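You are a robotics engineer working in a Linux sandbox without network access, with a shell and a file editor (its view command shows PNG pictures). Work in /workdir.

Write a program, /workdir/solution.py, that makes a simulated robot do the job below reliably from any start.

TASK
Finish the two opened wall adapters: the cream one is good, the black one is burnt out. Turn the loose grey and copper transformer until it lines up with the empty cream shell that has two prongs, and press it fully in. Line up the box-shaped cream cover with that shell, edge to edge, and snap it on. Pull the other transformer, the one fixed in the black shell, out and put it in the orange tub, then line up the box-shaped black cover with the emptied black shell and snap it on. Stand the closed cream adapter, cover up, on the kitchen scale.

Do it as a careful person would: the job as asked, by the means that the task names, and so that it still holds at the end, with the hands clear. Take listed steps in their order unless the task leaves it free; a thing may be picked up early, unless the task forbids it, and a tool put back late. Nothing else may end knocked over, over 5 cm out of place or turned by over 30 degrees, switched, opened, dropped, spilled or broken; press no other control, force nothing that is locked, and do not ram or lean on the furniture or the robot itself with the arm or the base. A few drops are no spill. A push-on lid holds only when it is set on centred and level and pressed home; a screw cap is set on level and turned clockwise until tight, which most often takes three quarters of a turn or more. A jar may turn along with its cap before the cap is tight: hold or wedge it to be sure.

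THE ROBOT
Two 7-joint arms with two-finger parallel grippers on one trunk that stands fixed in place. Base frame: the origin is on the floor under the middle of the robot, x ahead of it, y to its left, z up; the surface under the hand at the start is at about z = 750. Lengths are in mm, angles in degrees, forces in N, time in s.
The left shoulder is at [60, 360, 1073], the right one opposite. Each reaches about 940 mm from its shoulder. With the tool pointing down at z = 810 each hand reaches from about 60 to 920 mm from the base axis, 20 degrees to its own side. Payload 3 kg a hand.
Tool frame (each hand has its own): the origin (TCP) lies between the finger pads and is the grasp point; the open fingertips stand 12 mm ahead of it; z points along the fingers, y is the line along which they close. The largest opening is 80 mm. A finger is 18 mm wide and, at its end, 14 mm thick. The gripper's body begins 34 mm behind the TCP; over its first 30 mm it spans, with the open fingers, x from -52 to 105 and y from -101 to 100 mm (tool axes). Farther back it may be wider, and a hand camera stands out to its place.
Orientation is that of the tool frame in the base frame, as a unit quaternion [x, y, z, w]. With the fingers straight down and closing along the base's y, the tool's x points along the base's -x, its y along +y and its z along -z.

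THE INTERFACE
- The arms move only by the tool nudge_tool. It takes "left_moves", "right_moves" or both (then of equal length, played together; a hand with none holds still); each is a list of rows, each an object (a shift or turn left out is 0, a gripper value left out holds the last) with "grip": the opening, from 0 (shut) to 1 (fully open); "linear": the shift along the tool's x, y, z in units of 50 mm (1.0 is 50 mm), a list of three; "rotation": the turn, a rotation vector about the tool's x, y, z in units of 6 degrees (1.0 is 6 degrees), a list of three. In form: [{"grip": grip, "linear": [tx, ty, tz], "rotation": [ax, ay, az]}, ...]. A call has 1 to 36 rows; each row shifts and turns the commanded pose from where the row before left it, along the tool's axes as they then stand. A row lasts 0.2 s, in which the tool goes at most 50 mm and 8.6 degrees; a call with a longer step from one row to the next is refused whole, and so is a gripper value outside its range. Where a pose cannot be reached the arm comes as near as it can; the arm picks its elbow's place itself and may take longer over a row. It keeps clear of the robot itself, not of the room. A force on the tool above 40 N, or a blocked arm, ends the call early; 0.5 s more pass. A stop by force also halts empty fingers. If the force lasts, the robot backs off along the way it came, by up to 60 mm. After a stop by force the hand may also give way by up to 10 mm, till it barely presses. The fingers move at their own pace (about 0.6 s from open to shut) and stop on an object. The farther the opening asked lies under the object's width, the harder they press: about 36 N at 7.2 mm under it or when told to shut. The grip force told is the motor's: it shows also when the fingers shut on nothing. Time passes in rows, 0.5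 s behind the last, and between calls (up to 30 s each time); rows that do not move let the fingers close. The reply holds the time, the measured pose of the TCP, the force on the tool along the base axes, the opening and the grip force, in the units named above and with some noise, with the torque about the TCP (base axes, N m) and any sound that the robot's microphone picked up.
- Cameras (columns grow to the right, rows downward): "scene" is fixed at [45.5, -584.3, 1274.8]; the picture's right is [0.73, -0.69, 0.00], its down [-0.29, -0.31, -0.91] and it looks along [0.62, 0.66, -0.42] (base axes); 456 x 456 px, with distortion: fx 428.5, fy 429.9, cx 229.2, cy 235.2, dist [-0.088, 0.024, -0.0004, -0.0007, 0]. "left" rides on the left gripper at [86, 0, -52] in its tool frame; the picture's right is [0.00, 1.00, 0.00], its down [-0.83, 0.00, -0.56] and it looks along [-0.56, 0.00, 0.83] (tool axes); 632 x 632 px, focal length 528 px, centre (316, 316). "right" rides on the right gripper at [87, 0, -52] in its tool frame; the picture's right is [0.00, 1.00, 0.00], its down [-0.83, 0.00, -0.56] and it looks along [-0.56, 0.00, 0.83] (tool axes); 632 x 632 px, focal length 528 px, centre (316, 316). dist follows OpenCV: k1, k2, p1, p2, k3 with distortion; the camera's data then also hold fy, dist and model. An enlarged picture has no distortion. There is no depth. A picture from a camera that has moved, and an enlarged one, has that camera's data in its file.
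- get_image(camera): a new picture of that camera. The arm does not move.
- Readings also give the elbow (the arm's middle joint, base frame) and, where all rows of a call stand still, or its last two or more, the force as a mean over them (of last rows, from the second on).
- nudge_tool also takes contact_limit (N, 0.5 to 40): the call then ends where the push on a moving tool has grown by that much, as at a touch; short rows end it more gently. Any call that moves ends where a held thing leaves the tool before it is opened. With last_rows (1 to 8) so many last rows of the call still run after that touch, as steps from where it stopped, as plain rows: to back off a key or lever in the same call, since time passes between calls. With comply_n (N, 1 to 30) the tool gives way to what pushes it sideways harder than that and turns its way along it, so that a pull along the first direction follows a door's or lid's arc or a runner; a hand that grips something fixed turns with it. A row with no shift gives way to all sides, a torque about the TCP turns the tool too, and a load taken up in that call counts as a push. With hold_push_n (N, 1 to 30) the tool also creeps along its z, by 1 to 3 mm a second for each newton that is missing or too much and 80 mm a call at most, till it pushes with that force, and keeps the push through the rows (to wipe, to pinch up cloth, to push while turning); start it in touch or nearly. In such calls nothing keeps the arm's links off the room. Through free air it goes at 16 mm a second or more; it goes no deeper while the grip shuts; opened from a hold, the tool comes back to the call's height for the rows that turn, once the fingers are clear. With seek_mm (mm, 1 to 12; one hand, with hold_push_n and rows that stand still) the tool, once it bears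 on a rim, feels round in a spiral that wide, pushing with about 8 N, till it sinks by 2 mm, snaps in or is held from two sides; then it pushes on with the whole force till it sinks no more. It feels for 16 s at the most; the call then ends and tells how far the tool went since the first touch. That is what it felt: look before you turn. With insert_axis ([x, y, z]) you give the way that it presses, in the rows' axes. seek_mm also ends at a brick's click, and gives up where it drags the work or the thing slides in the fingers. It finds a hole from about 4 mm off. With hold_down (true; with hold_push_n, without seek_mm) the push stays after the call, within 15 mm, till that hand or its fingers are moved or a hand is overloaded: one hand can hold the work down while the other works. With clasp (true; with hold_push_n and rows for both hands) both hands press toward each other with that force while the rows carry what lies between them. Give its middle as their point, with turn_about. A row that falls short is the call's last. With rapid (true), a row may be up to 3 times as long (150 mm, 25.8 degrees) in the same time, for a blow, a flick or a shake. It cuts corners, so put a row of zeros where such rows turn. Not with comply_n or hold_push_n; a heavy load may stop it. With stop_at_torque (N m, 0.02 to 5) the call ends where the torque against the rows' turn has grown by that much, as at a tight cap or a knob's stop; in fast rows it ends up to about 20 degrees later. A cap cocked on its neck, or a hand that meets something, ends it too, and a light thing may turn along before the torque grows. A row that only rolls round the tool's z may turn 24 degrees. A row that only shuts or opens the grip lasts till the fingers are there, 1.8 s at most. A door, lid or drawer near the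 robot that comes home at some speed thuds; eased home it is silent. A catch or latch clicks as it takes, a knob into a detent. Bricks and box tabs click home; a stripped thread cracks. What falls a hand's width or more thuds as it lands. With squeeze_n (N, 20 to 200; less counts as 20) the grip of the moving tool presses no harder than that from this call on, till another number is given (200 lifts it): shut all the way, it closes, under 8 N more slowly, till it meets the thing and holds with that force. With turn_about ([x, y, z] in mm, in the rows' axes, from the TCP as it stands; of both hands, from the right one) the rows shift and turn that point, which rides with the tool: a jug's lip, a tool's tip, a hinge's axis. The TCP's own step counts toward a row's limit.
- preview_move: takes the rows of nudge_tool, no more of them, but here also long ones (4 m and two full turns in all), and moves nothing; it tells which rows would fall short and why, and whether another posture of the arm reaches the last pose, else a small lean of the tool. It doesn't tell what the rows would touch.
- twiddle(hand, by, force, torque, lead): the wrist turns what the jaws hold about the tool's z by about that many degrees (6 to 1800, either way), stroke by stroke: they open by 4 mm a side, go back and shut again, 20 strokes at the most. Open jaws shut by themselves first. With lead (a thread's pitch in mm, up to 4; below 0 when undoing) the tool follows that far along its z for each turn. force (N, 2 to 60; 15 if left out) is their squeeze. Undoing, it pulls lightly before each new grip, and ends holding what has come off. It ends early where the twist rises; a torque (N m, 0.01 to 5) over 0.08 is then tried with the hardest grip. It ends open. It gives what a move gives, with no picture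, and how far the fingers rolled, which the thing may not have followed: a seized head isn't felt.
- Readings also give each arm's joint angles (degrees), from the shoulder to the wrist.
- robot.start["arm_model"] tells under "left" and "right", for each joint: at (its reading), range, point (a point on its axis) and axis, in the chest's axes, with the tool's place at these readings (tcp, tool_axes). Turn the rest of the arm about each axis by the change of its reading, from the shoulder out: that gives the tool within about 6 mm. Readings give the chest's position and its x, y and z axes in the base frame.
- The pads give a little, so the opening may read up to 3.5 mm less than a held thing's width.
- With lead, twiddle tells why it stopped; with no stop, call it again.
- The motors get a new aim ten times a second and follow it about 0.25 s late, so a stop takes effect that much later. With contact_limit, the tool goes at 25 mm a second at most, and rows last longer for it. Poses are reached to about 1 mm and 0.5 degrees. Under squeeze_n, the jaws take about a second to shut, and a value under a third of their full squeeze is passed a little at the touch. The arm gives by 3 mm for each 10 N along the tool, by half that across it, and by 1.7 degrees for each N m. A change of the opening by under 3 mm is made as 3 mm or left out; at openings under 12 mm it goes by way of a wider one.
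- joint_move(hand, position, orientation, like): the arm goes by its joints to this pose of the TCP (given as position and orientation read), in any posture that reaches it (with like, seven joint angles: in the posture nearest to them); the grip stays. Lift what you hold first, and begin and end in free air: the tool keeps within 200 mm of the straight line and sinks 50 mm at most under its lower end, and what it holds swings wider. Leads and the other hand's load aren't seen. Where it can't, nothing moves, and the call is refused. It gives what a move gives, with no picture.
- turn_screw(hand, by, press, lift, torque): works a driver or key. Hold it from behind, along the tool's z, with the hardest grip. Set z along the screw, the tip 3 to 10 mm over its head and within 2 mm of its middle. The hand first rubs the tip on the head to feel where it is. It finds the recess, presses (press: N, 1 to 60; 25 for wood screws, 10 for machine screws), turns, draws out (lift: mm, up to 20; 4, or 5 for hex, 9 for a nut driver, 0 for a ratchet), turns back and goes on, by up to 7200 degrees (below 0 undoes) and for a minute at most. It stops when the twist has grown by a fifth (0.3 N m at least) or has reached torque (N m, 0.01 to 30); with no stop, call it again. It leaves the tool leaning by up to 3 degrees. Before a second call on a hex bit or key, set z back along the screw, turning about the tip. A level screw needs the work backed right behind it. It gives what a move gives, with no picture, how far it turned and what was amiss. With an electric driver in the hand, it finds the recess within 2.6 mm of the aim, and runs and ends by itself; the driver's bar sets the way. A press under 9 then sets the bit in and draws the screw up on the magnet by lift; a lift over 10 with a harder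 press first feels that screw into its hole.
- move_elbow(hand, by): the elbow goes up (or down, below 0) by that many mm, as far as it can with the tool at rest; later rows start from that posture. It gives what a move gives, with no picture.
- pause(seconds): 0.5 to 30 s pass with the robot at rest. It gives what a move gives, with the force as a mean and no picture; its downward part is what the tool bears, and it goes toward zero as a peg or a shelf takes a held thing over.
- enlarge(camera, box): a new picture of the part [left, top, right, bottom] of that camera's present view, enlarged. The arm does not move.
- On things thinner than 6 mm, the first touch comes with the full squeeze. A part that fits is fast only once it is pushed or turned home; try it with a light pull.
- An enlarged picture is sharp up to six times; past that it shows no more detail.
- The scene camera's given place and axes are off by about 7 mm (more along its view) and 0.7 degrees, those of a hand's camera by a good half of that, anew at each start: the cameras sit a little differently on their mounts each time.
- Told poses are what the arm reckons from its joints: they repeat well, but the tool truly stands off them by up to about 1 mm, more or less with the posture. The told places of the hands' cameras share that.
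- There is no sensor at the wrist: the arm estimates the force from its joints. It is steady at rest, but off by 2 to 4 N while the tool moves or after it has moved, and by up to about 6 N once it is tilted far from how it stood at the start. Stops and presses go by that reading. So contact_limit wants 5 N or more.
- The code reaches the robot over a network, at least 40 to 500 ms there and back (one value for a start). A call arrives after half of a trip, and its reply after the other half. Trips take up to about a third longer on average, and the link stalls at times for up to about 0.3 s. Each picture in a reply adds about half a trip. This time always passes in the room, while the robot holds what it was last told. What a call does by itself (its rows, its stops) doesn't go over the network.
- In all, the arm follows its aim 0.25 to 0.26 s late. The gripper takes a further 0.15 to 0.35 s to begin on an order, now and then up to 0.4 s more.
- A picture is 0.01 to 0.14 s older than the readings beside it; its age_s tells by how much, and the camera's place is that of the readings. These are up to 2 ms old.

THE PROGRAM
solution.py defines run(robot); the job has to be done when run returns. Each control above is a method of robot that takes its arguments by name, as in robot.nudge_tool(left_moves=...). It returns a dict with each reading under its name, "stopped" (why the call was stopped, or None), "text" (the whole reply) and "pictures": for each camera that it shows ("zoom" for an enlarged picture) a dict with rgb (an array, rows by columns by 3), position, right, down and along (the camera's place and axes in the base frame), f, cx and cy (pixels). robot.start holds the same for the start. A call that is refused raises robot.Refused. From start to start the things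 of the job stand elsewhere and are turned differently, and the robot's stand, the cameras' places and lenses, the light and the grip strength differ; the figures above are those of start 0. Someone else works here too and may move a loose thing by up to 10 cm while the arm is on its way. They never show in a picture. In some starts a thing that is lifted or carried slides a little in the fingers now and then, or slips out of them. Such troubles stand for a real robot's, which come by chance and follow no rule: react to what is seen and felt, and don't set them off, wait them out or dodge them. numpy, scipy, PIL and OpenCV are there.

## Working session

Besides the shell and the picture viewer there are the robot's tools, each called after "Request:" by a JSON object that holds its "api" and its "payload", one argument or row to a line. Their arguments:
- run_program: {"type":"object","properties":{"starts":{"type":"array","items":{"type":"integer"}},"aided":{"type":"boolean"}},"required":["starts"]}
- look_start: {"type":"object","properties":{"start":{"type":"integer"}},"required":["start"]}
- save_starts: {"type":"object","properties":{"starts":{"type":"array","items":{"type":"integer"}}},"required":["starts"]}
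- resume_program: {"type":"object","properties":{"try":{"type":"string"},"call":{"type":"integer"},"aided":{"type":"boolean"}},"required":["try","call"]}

Start 0 reads:
time: 0.0
left_position: [574.8, 230.8, 1103.5]
left_orientation: [0.0, 1.0, 0.0, 0.0]
left_wrist_force: [0.0, 0.0, 0.0]
left_wrist_torque: [0.0, 0.0, 0.0]
left_gripper_width: 80.0
left_gripper_force: 0.0
left_joint angles: [7.0, -4.3, 7.0, 118.7, 0.6, 65.6, 13.7]
left_elbow: [117.3, 343.1, 1394.1]
right_position: [624.6, -311.5, 1098.3]
right_orientation: [0.0, 1.0, 0.0, -0.001]
right_wrist_force: [0.0, 0.0, 0.0]
right_wrist_torque: [0.0, 0.0, 0.0]
right_gripper_width: 80.0
right_gripper_force: 0.3
right_joint angles: [5.4, 2.2, -0.5, 111.7, 0.0, 66.2, 4.9]
right_elbow: [153.9, -352.0, 1385.9]
chest position: [0.0, -0.1, 1073.2]
chest axes: [[1.0, -0.0002, 0.0], [0.0002, 1.0, 0.0], [0.0, 0.0, 1.0]]
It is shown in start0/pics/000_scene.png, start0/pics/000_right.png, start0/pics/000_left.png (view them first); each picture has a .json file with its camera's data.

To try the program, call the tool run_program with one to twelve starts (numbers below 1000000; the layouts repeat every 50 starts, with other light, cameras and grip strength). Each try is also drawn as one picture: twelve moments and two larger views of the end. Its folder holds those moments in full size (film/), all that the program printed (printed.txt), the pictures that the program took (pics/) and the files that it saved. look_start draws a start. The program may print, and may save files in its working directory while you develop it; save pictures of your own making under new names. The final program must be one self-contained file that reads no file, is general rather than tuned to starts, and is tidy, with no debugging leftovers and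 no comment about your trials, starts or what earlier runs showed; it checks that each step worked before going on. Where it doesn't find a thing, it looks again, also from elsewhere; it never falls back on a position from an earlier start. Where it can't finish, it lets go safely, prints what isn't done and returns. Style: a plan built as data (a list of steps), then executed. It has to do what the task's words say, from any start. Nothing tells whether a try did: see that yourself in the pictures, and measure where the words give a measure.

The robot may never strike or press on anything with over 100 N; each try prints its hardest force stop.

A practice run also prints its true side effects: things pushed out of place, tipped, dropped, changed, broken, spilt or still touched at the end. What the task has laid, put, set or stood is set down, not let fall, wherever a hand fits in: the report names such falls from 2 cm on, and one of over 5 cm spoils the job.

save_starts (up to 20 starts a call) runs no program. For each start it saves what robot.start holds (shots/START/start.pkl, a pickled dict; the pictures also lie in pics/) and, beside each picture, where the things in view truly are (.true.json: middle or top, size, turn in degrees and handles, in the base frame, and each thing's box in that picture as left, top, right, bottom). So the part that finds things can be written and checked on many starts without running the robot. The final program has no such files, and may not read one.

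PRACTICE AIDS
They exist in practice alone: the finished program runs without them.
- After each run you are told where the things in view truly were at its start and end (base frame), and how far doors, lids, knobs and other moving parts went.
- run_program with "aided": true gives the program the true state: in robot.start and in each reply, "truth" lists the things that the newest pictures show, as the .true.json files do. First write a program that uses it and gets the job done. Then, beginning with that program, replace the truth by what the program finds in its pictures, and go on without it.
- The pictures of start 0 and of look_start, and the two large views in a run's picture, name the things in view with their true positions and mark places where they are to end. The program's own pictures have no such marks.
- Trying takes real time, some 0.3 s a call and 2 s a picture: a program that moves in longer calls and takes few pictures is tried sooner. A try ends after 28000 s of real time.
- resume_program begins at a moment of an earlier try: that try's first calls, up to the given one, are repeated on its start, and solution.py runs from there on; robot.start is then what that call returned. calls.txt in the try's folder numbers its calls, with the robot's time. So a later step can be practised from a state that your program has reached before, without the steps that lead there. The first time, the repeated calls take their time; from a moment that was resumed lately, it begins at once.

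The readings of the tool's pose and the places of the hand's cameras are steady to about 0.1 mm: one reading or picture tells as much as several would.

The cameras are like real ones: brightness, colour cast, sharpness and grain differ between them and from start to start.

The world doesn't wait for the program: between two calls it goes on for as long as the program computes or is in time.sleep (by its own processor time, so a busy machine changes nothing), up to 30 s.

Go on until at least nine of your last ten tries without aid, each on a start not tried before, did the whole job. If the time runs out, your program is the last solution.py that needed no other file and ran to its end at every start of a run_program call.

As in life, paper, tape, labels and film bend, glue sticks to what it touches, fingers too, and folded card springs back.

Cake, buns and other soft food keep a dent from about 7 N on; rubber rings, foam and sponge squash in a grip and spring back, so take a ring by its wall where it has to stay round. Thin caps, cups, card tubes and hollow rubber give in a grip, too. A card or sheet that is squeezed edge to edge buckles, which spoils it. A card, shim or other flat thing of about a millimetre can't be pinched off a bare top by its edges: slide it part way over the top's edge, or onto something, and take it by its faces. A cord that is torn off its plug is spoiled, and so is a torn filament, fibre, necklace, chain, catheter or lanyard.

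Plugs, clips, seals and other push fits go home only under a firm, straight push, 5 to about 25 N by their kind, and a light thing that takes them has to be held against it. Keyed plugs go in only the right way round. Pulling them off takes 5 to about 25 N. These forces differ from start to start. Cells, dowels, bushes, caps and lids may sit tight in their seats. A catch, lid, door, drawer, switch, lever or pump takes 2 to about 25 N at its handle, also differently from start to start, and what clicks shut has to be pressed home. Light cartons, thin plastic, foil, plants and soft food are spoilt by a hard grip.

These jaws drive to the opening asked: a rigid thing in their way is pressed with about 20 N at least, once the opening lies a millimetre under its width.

```bash
cd /workdir; ls -laR . | head -50; cat start0/pics/*.json; nproc; free -g; python3 -V
```

```text
.:
total 16
drwxr-xr-x  4 agent agent 4096 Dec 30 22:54 .
drwxr-xr-x 22 root  root  4096 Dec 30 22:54 ..
drwxr-xr-x  2 agent agent 4096 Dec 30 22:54 pics
drwxr-xr-x  3 agent agent 4096 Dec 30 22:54 start0

./pics:
total 8
drwxr-xr-x 2 agent agent 4096 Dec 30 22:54 .
drwxr-xr-x 4 agent agent 4096 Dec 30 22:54 ..

./start0:
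total 12
drwxr-xr-x 3 agent agent 4096 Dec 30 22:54 .
drwxr-xr-x 4 agent agent 4096 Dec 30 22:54 ..
drwxr-xr-x 2 agent agent 4096 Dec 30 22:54 pics

./start0/pics:
total 1140
drwxr-xr-x 2 agent agent   4096 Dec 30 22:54 .
drwxr-xr-x 3 agent agent   4096 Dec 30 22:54 ..
-rw-r--r-- 1 agent agent    195 Jan  1  1970 000_left.json
-rw-r--r-- 1 agent agent 446360 Jan  1  1970 000_left.png
-rw-r--r-- 1 agent agent    196 Jan  1  1970 000_right.json
-rw-r--r-- 1 agent agent 419475 Jan  1  1970 000_right.png
-rw-r--r-- 1 agent agent    271 Jan  1  1970 000_scene.json
-rw-r--r-- 1 agent agent 275448 Jan  1  1970 000_scene.png
{"position": [487.8, 231.4, 1155.9], "right": [0.0011, 1.0, -0.0003], "down": [0.8274, -0.0008, 0.5617], "along": [0.5617, -0.0009, -0.8274], "f": 528.5, "cx": 316.0, "cy": 316.0, "age_s": 0.106}{"position": [538.6, -312.0, 1149.9], "right": [0.0005, 1.0, -0.0005], "down": [0.8281, -0.0002, 0.5605], "along": [0.5605, -0.0006, -0.8281], "f": 528.5, "cx": 316.0, "cy": 316.0, "age_s": 0.103}{"position": [45.5, -584.3, 1274.8], "right": [0.7276, -0.686, 0.0], "down": [-0.2915, -0.3092, -0.9052], "along": [0.621, 0.6586, -0.425], "f": 428.5, "cx": 229.2, "cy": 235.2, "fy": 429.9, "dist": [-0.088, 0.024, -0.0004, -0.0007, 0], "model": "radial", "age_s": 0.091}2
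               total        used        free      shared  buff/cache   available
Mem:               3           0           3           0           0           3
Swap:              0           0           0
Python 3.13.15
```

View /workdir/start0/pics/000_scene.png

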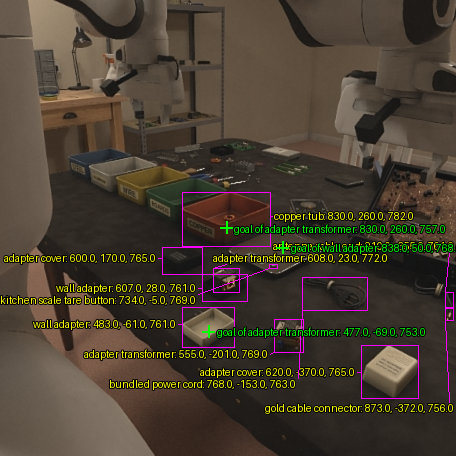

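View /workdir/start0/pics/000_right.png

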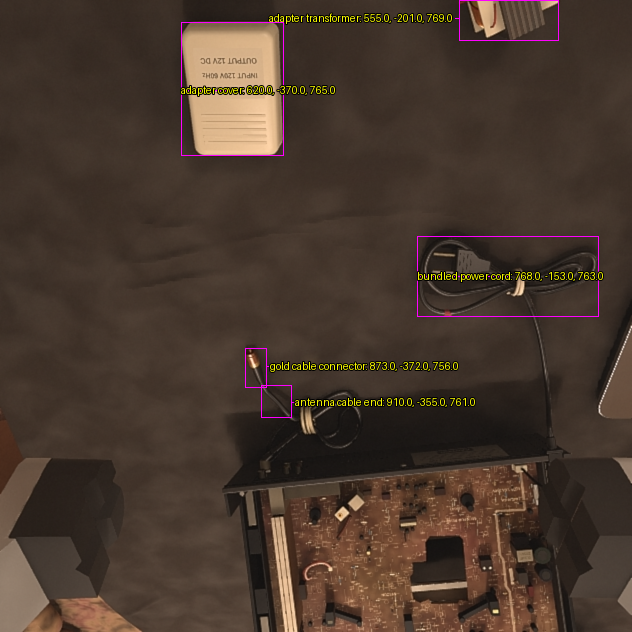

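View /workdir/start0/pics/000_left.png

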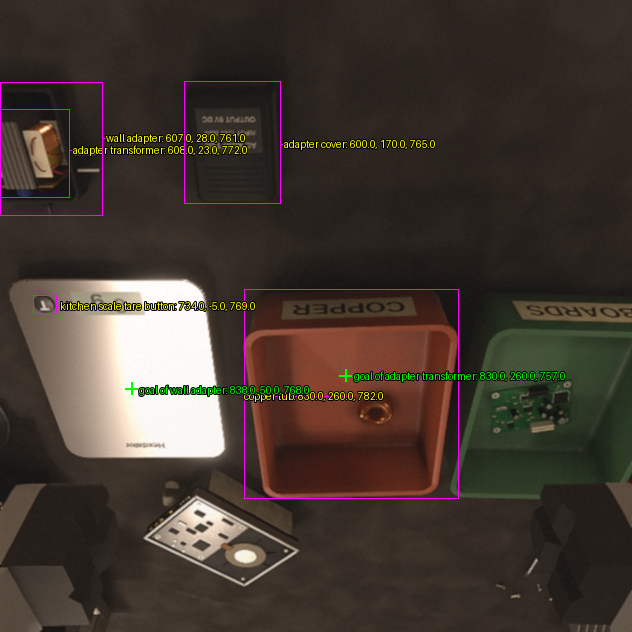

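Request:
{"api": "save_starts", "payload": {
  "starts": [0,1,2,3,4,5,6,7,8,9,10,11,12,13,14,15,16,17,18,19]
}}

```text
shots/0: start.pkl, pics/000_scene.true.json, pics/000_right.true.json, pics/000_left.true.json
shots/1: start.pkl, pics/000_scene.true.json, pics/000_right.true.json, pics/000_left.true.json
shots/2: start.pkl, pics/000_scene.true.json, pics/000_right.true.json, pics/000_left.true.json
shots/3: start.pkl, pics/000_scene.true.json, pics/000_right.true.json, pics/000_left.true.json
shots/4: start.pkl, pics/000_scene.true.json, pics/000_right.true.json, pics/000_left.true.json
shots/5: start.pkl, pics/000_scene.true.json, pics/000_right.true.json, pics/000_left.true.json
shots/6: start.pkl, pics/000_scene.true.json, pics/000_right.true.json, pics/000_left.true.json
shots/7: start.pkl, pics/000_scene.true.json, pics/000_right.true.json, pics/000_left.true.json
shots/8: start.pkl, pics/000_scene.true.json, pics/000_right.true.json, pics/000_left.true.json
shots/9: start.pkl, pics/000_scene.true.json, pics/000_right.true.json, pics/000_left.true.json
shots/10: start.pkl, pics/000_scene.true.json, pics/000_right.true.json, pics/000_left.true.json
shots/11: start.pkl, pics/000_scene.true.json, pics/000_right.true.json, pics/000_left.true.json
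shots/12: start.pkl, pics/000_scene.true.json, pics/000_right.true.json, pics/000_left.true.json
shots/13: start.pkl, pics/000_scene.true.json, pics/000_right.true.json, pics/000_left.true.json
shots/14: start.pkl, pics/000_scene.true.json, pics/000_right.true.json, pics/000_left.true.json
shots/15: start.pkl, pics/000_scene.true.json, pics/000_right.true.json, pics/000_left.true.json
shots/16: start.pkl, pics/000_scene.true.json, pics/000_right.true.json, pics/000_left.true.json
shots/17: start.pkl, pics/000_scene.true.json, pics/000_right.true.json, pics/000_left.true.json
shots/18: start.pkl, pics/000_scene.true.json, pics/000_right.true.json, pics/000_left.true.json
shots/19: start.pkl, pics/000_scene.true.json, pics/000_right.true.json, pics/000_left.true.json
```

```bash
cd /workdir; ls -R shots/0; for c in scene right left; do cat shots/0/pics/000_$c.true.json; echo; done; python3 -c "
import pickle
d=pickle.load(open('shots/0/start.pkl','rb'))
for k,v in d.items():
    if k=='pictures':
        for c,p in v.items(): print(c,{a:(b if a!='rgb' else b.shape) for a,b in p.items()})
    else: print(k,repr(v))
"; pip list 2>/dev/null
```

```text
shots/0:
pics
start.pkl

shots/0/pics:
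000_left.json
000_left.png
000_left.true.json
000_right.json
000_right.png
000_right.true.json
000_scene.json
000_scene.png
000_scene.true.json
{"time_s": 0.0, "things": [{"name": "adapter transformer", "centre": [555.0, -201.0, 769.0], "size": [50.0, 61.0, 38.0], "yaw": 115.0, "tilt": 0, "foot_top_z": [750.0, 788.0], "box": [274, 319, 303, 352]}, {"name": "cream adapter shell", "top": [477.0, -69.0, 753.0], "size": [52.0, 72.0], "yaw": -89.0}, {"name": "wall adapter", "centre": [483.0, -61.0, 761.0], "size": [78.0, 95.0, 22.0], "yaw": -89.0, "tilt": 0, "foot_top_z": [750.0, 772.0], "box": [182, 307, 234, 347]}, {"name": "adapter transformer", "centre": [608.0, 23.0, 772.0], "size": [50.0, 61.0, 38.0], "yaw": -90.0, "tilt": 0, "foot_top_z": [753.0, 791.0], "box": [213, 268, 239, 292]}, {"name": "copper tub", "centre": [830.0, 260.0, 782.0], "size": [165.0, 200.0, 65.0], "yaw": -88.0, "tilt": 0, "foot_top_z": [750.0, 815.0], "box": [182, 192, 270, 246]}, {"name": "wall adapter", "centre": [607.0, 28.0, 761.0], "size": [78.0, 95.0, 22.0], "yaw": -90.0, "tilt": 0, "foot_top_z": [750.0, 772.0], "box": [202, 274, 247, 301]}, {"name": "kitchen scale pan", "top": [838.0, 50.0, 768.0], "size": [146.0, 140.0], "yaw": -90.0}, {"name": "adapter cover", "centre": [620.0, -370.0, 765.0], "size": [62.0, 82.0, 30.0], "yaw": -90.0, "tilt": 0, "foot_top_z": [750.0, 780.0], "box": [361, 345, 418, 398]}, {"name": "adapter cover", "centre": [600.0, 170.0, 765.0], "size": [62.0, 82.0, 30.0], "yaw": -90.0, "tilt": 0, "foot_top_z": [750.0, 780.0], "box": [162, 247, 202, 274]}, {"name": "bundled power cord", "centre": [768.0, -153.0, 763.0], "size": [152.0, 71.0, 28.0], "yaw": -90.0, "tilt": 3, "foot_top_z": [746.0, 780.0], "box": [302, 277, 367, 310]}, {"name": "gold cable connector", "centre":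 [873.0, -372.0, 756.0], "size": [42.0, 11.0, 11.0], "yaw": -167.0, "tilt": 0, "foot_top_z": [750.0, 761.0], "box": [445, 307, 453, 320]}, {"name": "kitchen scale tare button", "centre": [734.0, -5.0, 769.0], "handles": [[734.0, -5.0, 771.0]], "moves": "slides", "axis": [0.0, 0.0, -1.0], "now": -0.0, "shut_open": [0.0, 2.0], "box": [269, 264, 277, 268]}, {"name": "antenna cable end", "centre": [910.0, -355.0, 761.0], "corners": [[924.0, -342.0, 767.0], [924.0, -342.0, 767.0], [894.0, -367.0, 755.0], [894.0, -367.0, 755.0]], "top_z": 767.0, "box": [445, 292, 453, 308]}]}
{"time_s": 0.0, "things": [{"name": "adapter transformer", "centre": [555.0, -201.0, 769.0], "size": [50.0, 61.0, 38.0], "yaw": 115.0, "tilt": 0, "foot_top_z": [750.0, 788.0], "box": [459, 0, 558, 40]}, {"name": "cream adapter shell", "top": [477.0, -69.0, 753.0], "size": [52.0, 72.0], "yaw": -89.0}, {"name": "wall adapter", "centre": [483.0, -61.0, 761.0], "size": [78.0, 95.0, 22.0], "yaw": -89.0, "tilt": 0, "foot_top_z": [750.0, 772.0]}, {"name": "adapter transformer", "centre": [608.0, 23.0, 772.0], "size": [50.0, 61.0, 38.0], "yaw": -90.0, "tilt": 0, "foot_top_z": [753.0, 791.0]}, {"name": "copper tub", "centre": [830.0, 260.0, 782.0], "size": [165.0, 200.0, 65.0], "yaw": -88.0, "tilt": 0, "foot_top_z": [750.0, 815.0]}, {"name": "wall adapter", "centre": [607.0, 28.0, 761.0], "size": [78.0, 95.0, 22.0], "yaw": -90.0, "tilt": 0, "foot_top_z": [750.0, 772.0]}, {"name": "kitchen scale pan", "top": [838.0, 50.0, 768.0], "size": [146.0, 140.0], "yaw": -90.0}, {"name": "adapter cover", "centre": [620.0, -370.0, 765.0], "size": [62.0, 82.0, 30.0], "yaw": -90.0, "tilt": 0, "foot_top_z": [750.0, 780.0], "box": [181, 22, 283, 155]}, {"name": "adapter cover", "centre": [600.0, 170.0, 765.0], "size": [62.0, 82.0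, 30.0], "yaw": -90.0, "tilt": 0, "foot_top_z": [750.0, 780.0]}, {"name": "bundled power cord", "centre": [768.0, -153.0, 763.0], "size": [152.0, 71.0, 28.0], "yaw": -90.0, "tilt": 3, "foot_top_z": [746.0, 780.0], "box": [417, 236, 598, 316]}, {"name": "gold cable connector", "centre": [873.0, -372.0, 756.0], "size": [42.0, 11.0, 11.0], "yaw": -167.0, "tilt": 0, "foot_top_z": [750.0, 761.0], "box": [245, 348, 266, 387]}, {"name": "kitchen scale tare button", "centre": [734.0, -5.0, 769.0], "handles": [[734.0, -5.0, 771.0]], "moves": "slides", "axis": [0.0, 0.0, -1.0], "now": -0.0, "shut_open": [0.0, 2.0]}, {"name": "antenna cable end", "centre": [910.0, -355.0, 761.0], "corners": [[924.0, -342.0, 767.0], [924.0, -342.0, 767.0], [894.0, -367.0, 755.0], [894.0, -367.0, 755.0]], "top_z": 767.0, "box": [261, 385, 291, 417]}]}
{"time_s": 0.0, "things": [{"name": "adapter transformer", "centre": [555.0, -201.0, 769.0], "size": [50.0, 61.0, 38.0], "yaw": 115.0, "tilt": 0, "foot_top_z": [750.0, 788.0]}, {"name": "cream adapter shell", "top": [477.0, -69.0, 753.0], "size": [52.0, 72.0], "yaw": -89.0}, {"name": "wall adapter", "centre": [483.0, -61.0, 761.0], "size": [78.0, 95.0, 22.0], "yaw": -89.0, "tilt": 0, "foot_top_z": [750.0, 772.0]}, {"name": "adapter transformer", "centre": [608.0, 23.0, 772.0], "size": [50.0, 61.0, 38.0], "yaw": -90.0, "tilt": 0, "foot_top_z": [753.0, 791.0], "box": [0, 109, 69, 197]}, {"name": "copper tub", "centre": [830.0, 260.0, 782.0], "size": [165.0, 200.0, 65.0], "yaw": -88.0, "tilt": 0, "foot_top_z": [750.0, 815.0], "box": [244, 289, 458, 498]}, {"name": "wall adapter", "centre": [607.0, 28.0, 761.0], "size": [78.0, 95.0, 22.0], "yaw": -90.0, "tilt": 0, "foot_top_z": [750.0, 772.0], "box": [0, 82, 102, 215]}, {"name": "kitchen scale pan", "top":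 [838.0, 50.0, 768.0], "size": [146.0, 140.0], "yaw": -90.0}, {"name": "adapter cover", "centre": [620.0, -370.0, 765.0], "size": [62.0, 82.0, 30.0], "yaw": -90.0, "tilt": 0, "foot_top_z": [750.0, 780.0]}, {"name": "adapter cover", "centre": [600.0, 170.0, 765.0], "size": [62.0, 82.0, 30.0], "yaw": -90.0, "tilt": 0, "foot_top_z": [750.0, 780.0], "box": [184, 81, 280, 203]}, {"name": "bundled power cord", "centre": [768.0, -153.0, 763.0], "size": [152.0, 71.0, 28.0], "yaw": -90.0, "tilt": 3, "foot_top_z": [746.0, 780.0]}, {"name": "gold cable connector", "centre": [873.0, -372.0, 756.0], "size": [42.0, 11.0, 11.0], "yaw": -167.0, "tilt": 0, "foot_top_z": [750.0, 761.0]}, {"name": "kitchen scale tare button", "centre": [734.0, -5.0, 769.0], "handles": [[734.0, -5.0, 771.0]], "moves": "slides", "axis": [0.0, 0.0, -1.0], "now": -0.0, "shut_open": [0.0, 2.0], "box": [33, 295, 56, 313]}, {"name": "antenna cable end", "centre": [910.0, -355.0, 761.0], "corners": [[924.0, -342.0, 767.0], [924.0, -342.0, 767.0], [894.0, -367.0, 755.0], [894.0, -367.0, 755.0]], "top_z": 767.0}]}
stopped None
text 'time: 0.0\nleft_position: [574.8, 230.8, 1103.5]\nleft_orientation: [0.0, 1.0, 0.0, 0.0]\nleft_wrist_force: [0.0, 0.0, 0.0]\nleft_wrist_torque: [0.0, 0.0, 0.0]\nleft_gripper_width: 80.0\nleft_gripper_force: 0.0\nleft_joint angles: [7.0, -4.3, 7.0, 118.7, 0.6, 65.6, 13.7]\nleft_elbow: [117.3, 343.1, 1394.1]\nright_position: [624.6, -311.5, 1098.3]\nright_orientation: [0.0, 1.0, 0.0, -0.001]\nright_wrist_force: [0.0, 0.0, 0.0]\nright_wrist_torque: [0.0, 0.0, 0.0]\nright_gripper_width: 80.0\nright_gripper_force: 0.3\nright_joint angles: [5.4, 2.2, -0.5, 111.7, 0.0, 66.2, 4.9]\nright_elbow: [153.9, -352.0, 1385.9]\nchest position: [0.0, -0.1, 1073.2]\nchest axes: [[1.0, -0.0002, 0.0], [0.0002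, 1.0, 0.0], [0.0, 0.0, 1.0]]'
time 0.0
left_position [574.8, 230.8, 1103.5]
left_orientation [0.0, 1.0, 0.0, 0.0]
left_wrist_force [0.0, 0.0, 0.0]
left_wrist_torque [0.0, 0.0, 0.0]
left_gripper_width 80.0
left_gripper_force 0.0
left_joint angles [7.0, -4.3, 7.0, 118.7, 0.6, 65.6, 13.7]
left_elbow [117.3, 343.1, 1394.1]
right_position [624.6, -311.5, 1098.3]
right_orientation [0.0, 1.0, 0.0, -0.001]
right_wrist_force [0.0, 0.0, 0.0]
right_wrist_torque [0.0, 0.0, 0.0]
right_gripper_width 80.0
right_gripper_force 0.3
right_joint angles [5.4, 2.2, -0.5, 111.7, 0.0, 66.2, 4.9]
right_elbow [153.9, -352.0, 1385.9]
chest position [0.0, -0.1, 1073.2]
chest axes [[1.0, -0.0002, 0.0], [0.0002, 1.0, 0.0], [0.0, 0.0, 1.0]]
scene {'position': array([  45.5, -584.3, 1274.8]), 'right': array([ 0.7276, -0.686 ,  0.    ]), 'down': array([-0.2915, -0.3092, -0.9052]), 'along': array([ 0.621 ,  0.6586, -0.425 ]), 'f': 428.5, 'cx': 229.2, 'cy': 235.2, 'fy': 429.9, 'dist': array([-0.088 ,  0.024 , -0.0004, -0.0007,  0.    ]), 'model': 'radial', 'age_s': 0.091, 'rgb': (456, 456, 3)}
right {'position': array([ 538.6, -312. , 1149.9]), 'right': array([ 5.e-04,  1.e+00, -5.e-04]), 'down': array([ 8.281e-01, -2.000e-04,  5.605e-01]), 'along': array([ 5.605e-01, -6.000e-04, -8.281e-01]), 'f': 528.5, 'cx': 316.0, 'cy': 316.0, 'age_s': 0.103, 'rgb': (632, 632, 3)}
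left {'position': array([ 487.8,  231.4, 1155.9]), 'right': array([ 1.1e-03,  1.0e+00, -3.0e-04]), 'down': array([ 8.274e-01, -8.000e-04,  5.617e-01]), 'along': array([ 0.5617, -0.0009, -0.8274]), 'f': 528.5, 'cx': 316.0, 'cy': 316.0, 'age_s': 0.106, 'rgb': (632, 632, 3)}
arm_model {'left': {'at': [6.96, -4.27, 6.96, 118.68, 0.56, 65.56, 13.68], 'range': [[-164.0, 164.0], [-99.0, 99.0], [-164.0, 164.0], [6.0, 174.0], [-164.0, 164.0], [-33.0, 179.0], [-209.0, 119.0]], 'point': [[60.0, 360.0, 0.0], [60.0, 360.0, 0.0], [36.6, 362.9, 315.1], [116.5, 343.0, 321.2], [489.2, 251.6, 237.5], [489.2, 251.6, 237.5], [574.7, 230.8, 130.5]], 'axis': [[0.0, 0.0, -1.0], [0.1212, 0.9926, 0.0], [0.0739, -0.009, -0.9972], [0.2402, 0.9707, 0.009], [-0.8846, 0.2151, 0.4137], [0.2363, 0.9717, 0.0002], [-0.0001, -0.0002, 1.0]], 'slides': [False, False, False, False, False, False, False], 'tcp': [574.7, 230.8, 30.5], 'tool_axes': [[-1.0, -0.0001, -0.0001], [-0.0001, 1.0, 0.0002], [0.0001, 0.0002, -1.0]]}, 'right': {'at': [5.45, 2.24, -0.54, 111.67, 0.04, 66.17, 4.87], 'range': [[-164.0, 164.0], [-99.0, 99.0], [-164.0, 164.0], [6.0, 174.0], [-164.0, 164.0], [-33.0, 179.0], [-209.0, 119.0]], 'point': [[60.0, -360.0, 0.0], [60.0, -360.0, 0.0], [72.3, -358.8, 315.8], [154.4, -351.8, 312.5], [537.5, -318.9, 232.3], [537.5, -318.9, 232.3], [625.0, -311.4, 125.2]], 'axis': [[0.0, 0.0, 1.0], [-0.0949, 0.9955, 0.0], [0.0389, 0.0037, 0.9992], [-0.0855, 0.9963, -0.0004], [0.9108, 0.078, -0.4054], [-0.0853, 0.9964, 0.0002], [-0.0015, 0.0001, -1.0]], 'slides': [False, False, False, False, False, False, False], 'tcp': [624.9, -311.4, 25.2], 'tool_axes': [[-1.0, -0.0004, 0.0015], [-0.0004, 1.0, 0.0001], [-0.0015, 0.0001, -1.0]]}}
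```

Request:
{"api": "save_starts", "payload": {
  "starts": [20,21,22,23,24,25,26,27,28,29,30,31,32,33,34,35,36,37,38,39]
}}

```text
shots/20: start.pkl, pics/000_scene.true.json, pics/000_right.true.json, pics/000_left.true.json
shots/21: start.pkl, pics/000_scene.true.json, pics/000_right.true.json, pics/000_left.true.json
shots/22: start.pkl, pics/000_scene.true.json, pics/000_right.true.json, pics/000_left.true.json
shots/23: start.pkl, pics/000_scene.true.json, pics/000_right.true.json, pics/000_left.true.json
shots/24: start.pkl, pics/000_scene.true.json, pics/000_right.true.json, pics/000_left.true.json
shots/25: start.pkl, pics/000_scene.true.json, pics/000_right.true.json, pics/000_left.true.json
shots/26: start.pkl, pics/000_scene.true.json, pics/000_right.true.json, pics/000_left.true.json
shots/27: start.pkl, pics/000_scene.true.json, pics/000_right.true.json, pics/000_left.true.json
shots/28: start.pkl, pics/000_scene.true.json, pics/000_right.true.json, pics/000_left.true.json
shots/29: start.pkl, pics/000_scene.true.json, pics/000_right.true.json, pics/000_left.true.json
shots/30: start.pkl, pics/000_scene.true.json, pics/000_right.true.json, pics/000_left.true.json
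shots/31: start.pkl, pics/000_scene.true.json, pics/000_right.true.json, pics/000_left.true.json
shots/32: start.pkl, pics/000_scene.true.json, pics/000_right.true.json, pics/000_left.true.json
shots/33: start.pkl, pics/000_scene.true.json, pics/000_right.true.json, pics/000_left.true.json
shots/34: start.pkl, pics/000_scene.true.json, pics/000_right.true.json, pics/000_left.true.json
shots/35: start.pkl, pics/000_scene.true.json, pics/000_right.true.json, pics/000_left.true.json
shots/36: start.pkl, pics/000_scene.true.json, pics/000_right.true.json, pics/000_left.true.json
shots/37: start.pkl, pics/000_scene.true.json, pics/000_right.true.json, pics/000_left.true.json
shots/38: start.pkl, pics/000_scene.true.json, pics/000_right.true.json, pics/000_left.true.json
shots/39: start.pkl, pics/000_scene.true.json, pics/000_right.true.json, pics/000_left.true.json
```

```bash
cd /workdir; cat > lay.py <<'E'
import json,pickle,sys
for s in range(40):
    d=pickle.load(open(f'shots/{s}/start.pkl','rb'))
    t=json.load(open(f'shots/{s}/pics/000_scene.true.json'))['things']
    print(s,'L',d['left_position'],'R',d['right_position'],'ch',d['chest position'],d['pictures']['scene']['position'])
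    for x in t:
        if any(k in x['name'] for k in ['adapter','tub','pan']):
            print('    ',x['name'][:22].ljust(22),x.get('centre',x.get('top')),x.get('size'),x.get('yaw'))
E
python3 lay.py | head -150; python3 -c "
import numpy,scipy,cv2,PIL;print(numpy.__version__,scipy.__version__,cv2.__version__,PIL.__version__)"; which gcc g++ cc; python3 -c "import torch" ; python3 -c "import sklearn"; python3 -c "import matplotlib"; python3 -c "import mujoco"
```

```text
0 L [574.8, 230.8, 1103.5] R [624.6, -311.5, 1098.3] ch [0.0, -0.1, 1073.2] [  45.5 -584.3 1274.8]
     adapter transformer    [555.0, -201.0, 769.0] [50.0, 61.0, 38.0] 115.0
     cream adapter shell    [477.0, -69.0, 753.0] [52.0, 72.0] -89.0
     wall adapter           [483.0, -61.0, 761.0] [78.0, 95.0, 22.0] -89.0
     adapter transformer    [608.0, 23.0, 772.0] [50.0, 61.0, 38.0] -90.0
     copper tub             [830.0, 260.0, 782.0] [165.0, 200.0, 65.0] -88.0
     wall adapter           [607.0, 28.0, 761.0] [78.0, 95.0, 22.0] -90.0
     kitchen scale pan      [838.0, 50.0, 768.0] [146.0, 140.0] -90.0
     adapter cover          [620.0, -370.0, 765.0] [62.0, 82.0, 30.0] -90.0
     adapter cover          [600.0, 170.0, 765.0] [62.0, 82.0, 30.0] -90.0
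1 L [621.7, 244.0, 1054.7] R [536.3, -193.7, 1044.5] ch [0.1, 0.0, 1073.0] [  795.3 -1167.3  1281.2]
     adapter transformer    [461.0, -262.0, 769.0] [50.0, 61.0, 38.0] 6.0
     cream adapter shell    [660.0, -116.0, 753.0] [52.0, 72.0] 17.0
     wall adapter           [650.0, -112.0, 761.0] [78.0, 95.0, 22.0] 17.0
     adapter transformer    [608.0, 73.0, 772.0] [50.0, 61.0, 38.0] -90.0
     copper tub             [830.0, 310.0, 782.0] [165.0, 200.0, 65.0] -88.0
     wall adapter           [607.0, 78.0, 761.0] [78.0, 95.0, 22.0] -90.0
     kitchen scale pan      [838.0, 100.0, 768.0] [146.0, 140.0] -90.0
     adapter cover          [600.0, 220.0, 765.0] [62.0, 82.0, 30.0] -90.0
     adapter cover          [620.0, -320.0, 765.0] [62.0, 82.0, 30.0] -90.0
     boards tub             [834.0, 500.0, 782.0] [165.0, 200.0, 65.0] -92.0
2 L [610.0, 239.8, 1036.4] R [475.1, -210.4, 1103.1] ch [-0.0, -0.1, 1073.0] [ 465.2 -907.9 1136.9]
     adapter transformer    [494.0, 26.0, 769.0] [50.0, 61.0, 38.0] 61.0
     cream adapter shell    [723.0, -378.0, 753.0] [52.0, 72.0] -178.0
     wall adapter           [731.0, -384.0, 761.0] [78.0, 95.0, 22.0] -178.0
     adapter transformer    [608.0, 23.0, 772.0] [50.0, 61.0, 38.0] -90.0
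     copper tub             [830.0, 260.0, 782.0] [165.0, 200.0, 65.0] -88.0
     wall adapter           [607.0, 28.0, 761.0] [78.0, 95.0, 22.0] -90.0
     kitchen scale pan      [838.0, 50.0, 768.0] [146.0, 140.0] -90.0
     adapter cover          [600.0, 170.0, 765.0] [62.0, 82.0, 30.0] -90.0
     adapter cover          [620.0, -370.0, 765.0] [62.0, 82.0, 30.0] -90.0
     boards tub             [834.0, 450.0, 782.0] [165.0, 200.0, 65.0] -92.0
3 L [561.8, 160.7, 1125.7] R [527.2, -285.6, 1060.0] ch [0.0, 0.1, 1072.7] [ 172.3  765.8 1282.2]
     adapter transformer    [438.0, -120.0, 769.0] [50.0, 61.0, 38.0] -154.0
     cream adapter shell    [692.0, -280.0, 753.0] [52.0, 72.0] 3.0
     wall adapter           [684.0, -274.0, 761.0] [78.0, 95.0, 22.0] 3.0
     adapter transformer    [558.0, 73.0, 772.0] [50.0, 61.0, 38.0] -90.0
     copper tub             [780.0, 310.0, 782.0] [165.0, 200.0, 65.0] -88.0
     wall adapter           [557.0, 78.0, 761.0] [78.0, 95.0, 22.0] -90.0
     kitchen scale pan      [788.0, 100.0, 768.0] [146.0, 140.0] -90.0
     adapter cover          [570.0, -320.0, 765.0] [62.0, 82.0, 30.0] -90.0
     adapter cover          [550.0, 220.0, 765.0] [62.0, 82.0, 30.0] -90.0
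4 L [576.6, 253.7, 1122.3] R [600.2, -280.8, 1063.0] ch [-0.0, -0.0, 1073.0] [1313.3  246.8 1188.5]
     adapter transformer    [567.0, -129.0, 769.0] [50.0, 61.0, 38.0] -101.0
     cream adapter shell    [429.0, -200.0, 753.0] [52.0, 72.0] -97.0
     wall adapter           [436.0, -193.0, 761.0] [78.0, 95.0, 22.0] -97.0
     adapter transformer    [558.0, 73.0, 772.0] [50.0, 61.0, 38.0] -90.0
     copper tub             [728.0, 298.0, 782.0] [165.0, 200.0, 65.0] -94.0
     wall adapter           [557.0, 78.0, 761.0] [78.0, 95.0, 22.0] -90.0
     kitchen scale pan      [788.0, 100.0, 768.0] [146.0, 140.0] -90.0
     adapter cover          [570.0, -320.0, 765.0] [62.0, 82.0, 30.0] -90.0
     adapter cover          [550.0, 220.0, 765.0] [62.0, 82.0, 30.0] -90.0
5 L [632.1, 223.3, 1126.9] R [582.0, -178.8, 1086.8] ch [0.1, -0.1, 1073.1] [ 295.6  848.  1215.4]
     adapter transformer    [737.0, -241.0, 769.0] [50.0, 61.0, 38.0] -165.0
     cream adapter shell    [524.0, -165.0, 753.0] [52.0, 72.0] 55.0
     wall adapter           [514.0, -168.0, 761.0] [78.0, 95.0, 22.0] 55.0
     adapter transformer    [608.0, 123.0, 772.0] [50.0, 61.0, 38.0] -90.0
     copper tub             [830.0, 360.0, 782.0] [165.0, 200.0, 65.0] -88.0
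     wall adapter           [607.0, 128.0, 761.0] [78.0, 95.0, 22.0] -90.0
     kitchen scale pan      [838.0, 150.0, 768.0] [146.0, 140.0] -90.0
     adapter cover          [620.0, -270.0, 765.0] [62.0, 82.0, 30.0] -90.0
     adapter cover          [600.0, 270.0, 765.0] [62.0, 82.0, 30.0] -90.0
6 L [487.1, 265.6, 1132.9] R [496.9, -161.5, 1072.6] ch [-0.1, 0.1, 1072.9] [  48.5  686.5 1252. ]
     adapter transformer    [791.0, -183.0, 769.0] [50.0, 61.0, 38.0] 112.0
     cream adapter shell    [482.0, -150.0, 753.0] [52.0, 72.0] 18.0
     wall adapter           [472.0, -146.0, 761.0] [78.0, 95.0, 22.0] 18.0
     adapter transformer    [608.0, 123.0, 772.0] [50.0, 61.0, 38.0] -90.0
     copper tub             [831.0, 333.0, 782.0] [165.0, 200.0, 65.0] 90.0
     wall adapter           [607.0, 128.0, 761.0] [78.0, 95.0, 22.0] -90.0
     kitchen scale pan      [838.0, 150.0, 768.0] [146.0, 140.0] -90.0
     adapter cover          [620.0, -270.0, 765.0] [62.0, 82.0, 30.0] -90.0
     adapter cover          [600.0, 270.0, 765.0] [62.0, 82.0, 30.0] -90.0
7 L [543.9, 286.4, 1068.1] R [507.4, -188.8, 1115.9] ch [0.0, 0.1, 1073.0] [ 168.5  740.7 1269.7]
     adapter transformer    [666.0, -282.0, 769.0] [50.0, 61.0, 38.0] -22.0
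     cream adapter shell    [441.0, -75.0, 753.0] [52.0, 72.0] 89.0
     wall adapter           [434.0, -83.0, 761.0] [78.0, 95.0, 22.0] 89.0
     adapter transformer    [558.0, 73.0, 772.0] [50.0, 61.0, 38.0] -90.0
     copper tub             [780.0, 310.0, 782.0] [165.0, 200.0, 65.0] -88.0
     wall adapter           [557.0, 78.0, 761.0] [78.0, 95.0, 22.0] -90.0
     kitchen scale pan      [788.0, 100.0, 768.0] [146.0, 140.0] -90.0
     adapter cover          [550.0, 220.0, 765.0] [62.0, 82.0, 30.0] -90.0
     adapter cover          [570.0, -320.0, 765.0] [62.0, 82.0, 30.0] -90.0
     boards tub             [784.0, 500.0, 782.0] [165.0, 200.0, 65.0] -92.0
8 L [541.2, 135.5, 1096.7] R [562.2, -329.7, 1056.5] ch [-0.1, 0.1, 1073.0] [ 126.5 -792.8 1156.4]
     adapter transformer    [467.0, -93.0, 769.0] [50.0, 61.0, 38.0] 66.0
     cream adapter shell    [639.0, -335.0, 753.0] [52.0, 72.0] 180.0
     wall adapter           [647.0, -342.0, 761.0] [78.0, 95.0, 22.0] 180.0
     adapter transformer    [458.0, 23.0, 772.0] [50.0, 61.0, 38.0] -90.0
     copper tub             [680.0, 260.0, 782.0] [165.0, 200.0, 65.0] -88.0
     wall adapter           [457.0, 28.0, 761.0] [78.0, 95.0, 22.0] -90.0
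     kitchen scale pan      [688.0, 50.0, 768.0] [146.0, 140.0] -90.0
     adapter cover          [470.0, -370.0, 765.0] [62.0, 82.0, 30.0] -90.0
     adapter cover          [450.0, 170.0, 765.0] [62.0, 82.0, 30.0] -90.0
9 L [546.5, 170.9, 1134.4] R [541.9, -281.8, 1079.9] ch [0.0, 0.1, 1073.0] [ 149.8  741.8 1232.6]
     adapter transformer    [445.0, -20.0, 769.0] [50.0, 61.0, 38.0] 157.0
     cream adapter shell    [750.0, -390.0, 753.0] [52.0, 72.0] -100.0
     wall adapter           [758.0, -383.0, 761.0] [78.0, 95.0, 22.0] -100.0
     adapter transformer    [608.0, 23.0, 772.0] [50.0, 61.0, 38.0] -90.0
     copper tub             [830.0, 260.0, 782.0] [165.0, 200.0, 65.0] -88.0
     wall adapter           [607.0, 28.0, 761.0] [78.0, 95.0, 22.0] -90.0
     kitchen scale pan      [838.0, 50.0, 768.0] [146.0, 140.0] -90.0
     adapter cover          [620.0, -370.0, 765.0] [62.0, 82.0, 30.0] -90.0
     adapter cover          [600.0, 170.0, 765.0] [62.0, 82.0, 30.0] -90.0
10 L [526.7, 271.1, 1045.1] R [631.5, -181.9, 1067.4] ch [-0.0, -0.0, 1073.0] [1210.3  456.8 1064.9]
     adapter transformer    [570.0, -69.0, 769.0] [50.0, 61.0, 38.0] -112.0
     cream adapter shell    [380.0, -40.0, 753.0] [52.0, 72.0] -55.0
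     wall adapter           [381.0, -30.0, 761.0] [78.0, 95.0, 22.0] -55.0
     adapter transformer    [508.0, 73.0, 772.0] [50.0, 61.0, 38.0] -90.0
     copper tub             [730.0, 310.0, 782.0] [165.0, 200.0, 65.0] -88.0
     wall adapter           [507.0, 78.0, 761.0] [78.0, 95.0, 22.0] -90.0
     kitchen scale pan      [738.0, 100.0, 768.0] [146.0, 140.0] -90.0
     adapter cover          [500.0, 220.0, 765.0] [62.0, 82.0, 30.0] -90.0
     adapter cover          [520.0, -320.0, 765.0] [62.0, 82.0, 30.0] -90.0
11 L [654.2, 177.8, 1135.3] R [576.3, -361.3, 1073.2] ch [0.1, 0.0, 1073.0] [ 175.4  698.3 1244.6]
     adapter transformer    [468.0, -84.0, 769.0] [50.0, 61.0, 38.0] -136.0
     cream adapter shell    [631.0, -226.0, 753.0] [52.0, 72.0] -55.0
     wall adapter           [632.0, -216.0, 761.0] [78.0, 95.0, 22.0] -55.0
     adapter transformer    [608.0, 23.0, 772.0] [50.0, 61.0, 38.0] -90.0
     copper tub             [830.0, 260.0, 782.0] [165.0, 200.0, 65.0] -88.0
     wall adapter           [607.0, 28.0, 761.0] [78.0, 95.0, 22.0] -90.0
     kitchen scale pan      [838.0, 50.0, 768.0] [146.0, 140.0] -90.0
     adapter cover          [620.0, -370.0, 765.0] [62.0, 82.0, 30.0] -90.0
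     adapter cover          [600.0, 170.0, 765.0] [62.0, 82.0, 30.0] -90.0
12 L [621.3, 133.1, 1127.3] R [433.6, -325.4, 1069.8] ch [0.0, 0.2, 1073.1] [1243.4  462.9 1253.3]
     adapter transformer    [578.0, -234.0, 769.0] [50.0, 61.0, 38.0] -31.0
     cream adapter shell    [537.0, -491.0, 753.0] [52.0, 72.0] 172.0
     wall adapter           [544.0, -499.0, 761.0] [78.0, 95.0, 22.0] 172.0
     adapter transformer    [558.0, 23.0, 772.0] [50.0, 61.0, 38.0] -90.0
     copper tub             [780.0, 260.0, 782.0] [165.0, 200.0, 65.0] -88.0
     wall adapter           [557.0, 28.0, 761.0] [78.0, 95.0, 22.0] -90.0
     kitchen scale pan      [788.0, 50.0, 768.0] [146.0, 140.0] -90.0
     adapter cover          [570.0, -370.0, 765.0] [62.0, 82.0, 30.0] -90.0
     adapter cover          [550.0, 170.0, 765.0] [62.0, 82.0, 30.0] -90.0
13 L [644.2, 244.8, 1049.9] R [499.2, -233.1, 1061.1] ch [0.0, 0.0, 1073.1] [ 109.   762.7 1272.1]
     adapter transformer    [470.0, -178.0, 769.0] [50.0, 61.0, 38.0] 90.0
     cream adapter shell    [712.0, -256.0, 753.0] [52.0, 72.0] 38.0
     wall adapter           [702.0, -256.0, 761.0] [78.0, 95.0, 22.0] 38.0
     adapter transformer    [558.0, 123.0, 772.0] [50.0, 61.0, 38.0] -90.0
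     copper tub             [780.0, 360.0, 782.0] [165.0, 200.0, 65.0] -88.0
     wall adapter           [557.0, 128.0, 761.0] [78.0, 95.0, 22.0] -90.0
     kitchen scale pan      [788.0, 150.0, 768.0] [146.0, 140.0] -90.0
     adapter cover          [550.0, 270.0, 765.0] [62.0, 82.0, 30.0] -90.0
     adapter cover          [570.0, -270.0, 765.0] [62.0, 82.0, 30.0] -90.0
14 L [571.7, 398.0, 1044.1] R [507.0, -135.3, 1099.0] ch [0.1, 0.1, 1073.1] [ 817.3 -651.2 1233.2]
     adapter transformer    [451.0, 6.0, 769.0] [50.0, 61.0, 38.0] -154.0
     cream adapter shell    [567.0, -21.0, 753.0] [52.0, 72.0] 174.0
     wall adapter           [574.0, -28.0, 761.0] [78.0, 95.0, 22.0] 174.0
     adapter transformer    [558.0, 123.0, 772.0] [50.0, 61.0, 38.0] -90.0
     copper tub             [780.0, 360.0, 782.0] [165.0, 200.0, 65.0] -88.0
     wall adapter           [557.0, 128.0, 761.0] [78.0, 95.0, 22.0] -90.0
2.3.5 1.16.1 4.12.0 12.3.0Traceback (most recent call last):
  File "/workdir/lay.py", line 8, in <module>
    print('    ',x['name'][:22].ljust(22),x.get('centre',x.get('top')),x.get('size'),x.get('yaw'))
    ~~~~~^^^^^^^^^^^^^^^^^^^^^^^^^^^^^^^^^^^^^^^^^^^^^^^^^^^^^^^^^^^^^^^^^^^^^^^^^^^^^^^^^^^^^^^^^
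BrokenPipeError: [Errno 32] Broken pipe
which: no gcc in (/usr/local/sbin:/usr/local/bin:/usr/sbin:/usr/bin:/sbin:/bin)
which: no g++ in (/usr/local/sbin:/usr/local/bin:/usr/sbin:/usr/bin:/sbin:/bin)
which: no cc in (/usr/local/sbin:/usr/local/bin:/usr/sbin:/usr/bin:/sbin:/bin)
Traceback (most recent call last):
  File "<string>", line 1, in <module>
    import torch
ModuleNotFoundError: No module named 'torch'
Traceback (most recent call last):
  File "<string>", line 1, in <module>
    import sklearn
ModuleNotFoundError: No module named 'sklearn'
Traceback (most recent call last):
  File "<string>", line 1, in <module>
    import matplotlib
ModuleNotFoundError: No module named 'matplotlib'
```

```bash
cd /workdir; mkdir -p my; python3 -c "
import cv2,numpy as np
rows=[]
for s in range(0,4):
    ims=[cv2.resize(cv2.imread(f'shots/{s}/pics/000_{c}.png'),(500,500),interpolation=cv2.INTER_AREA) for c in ['scene','right','left']]
    rows.append(np.hstack(ims))
cv2.imwrite('my/m.png',np.vstack(rows))
"
```

```text
(no output)
```

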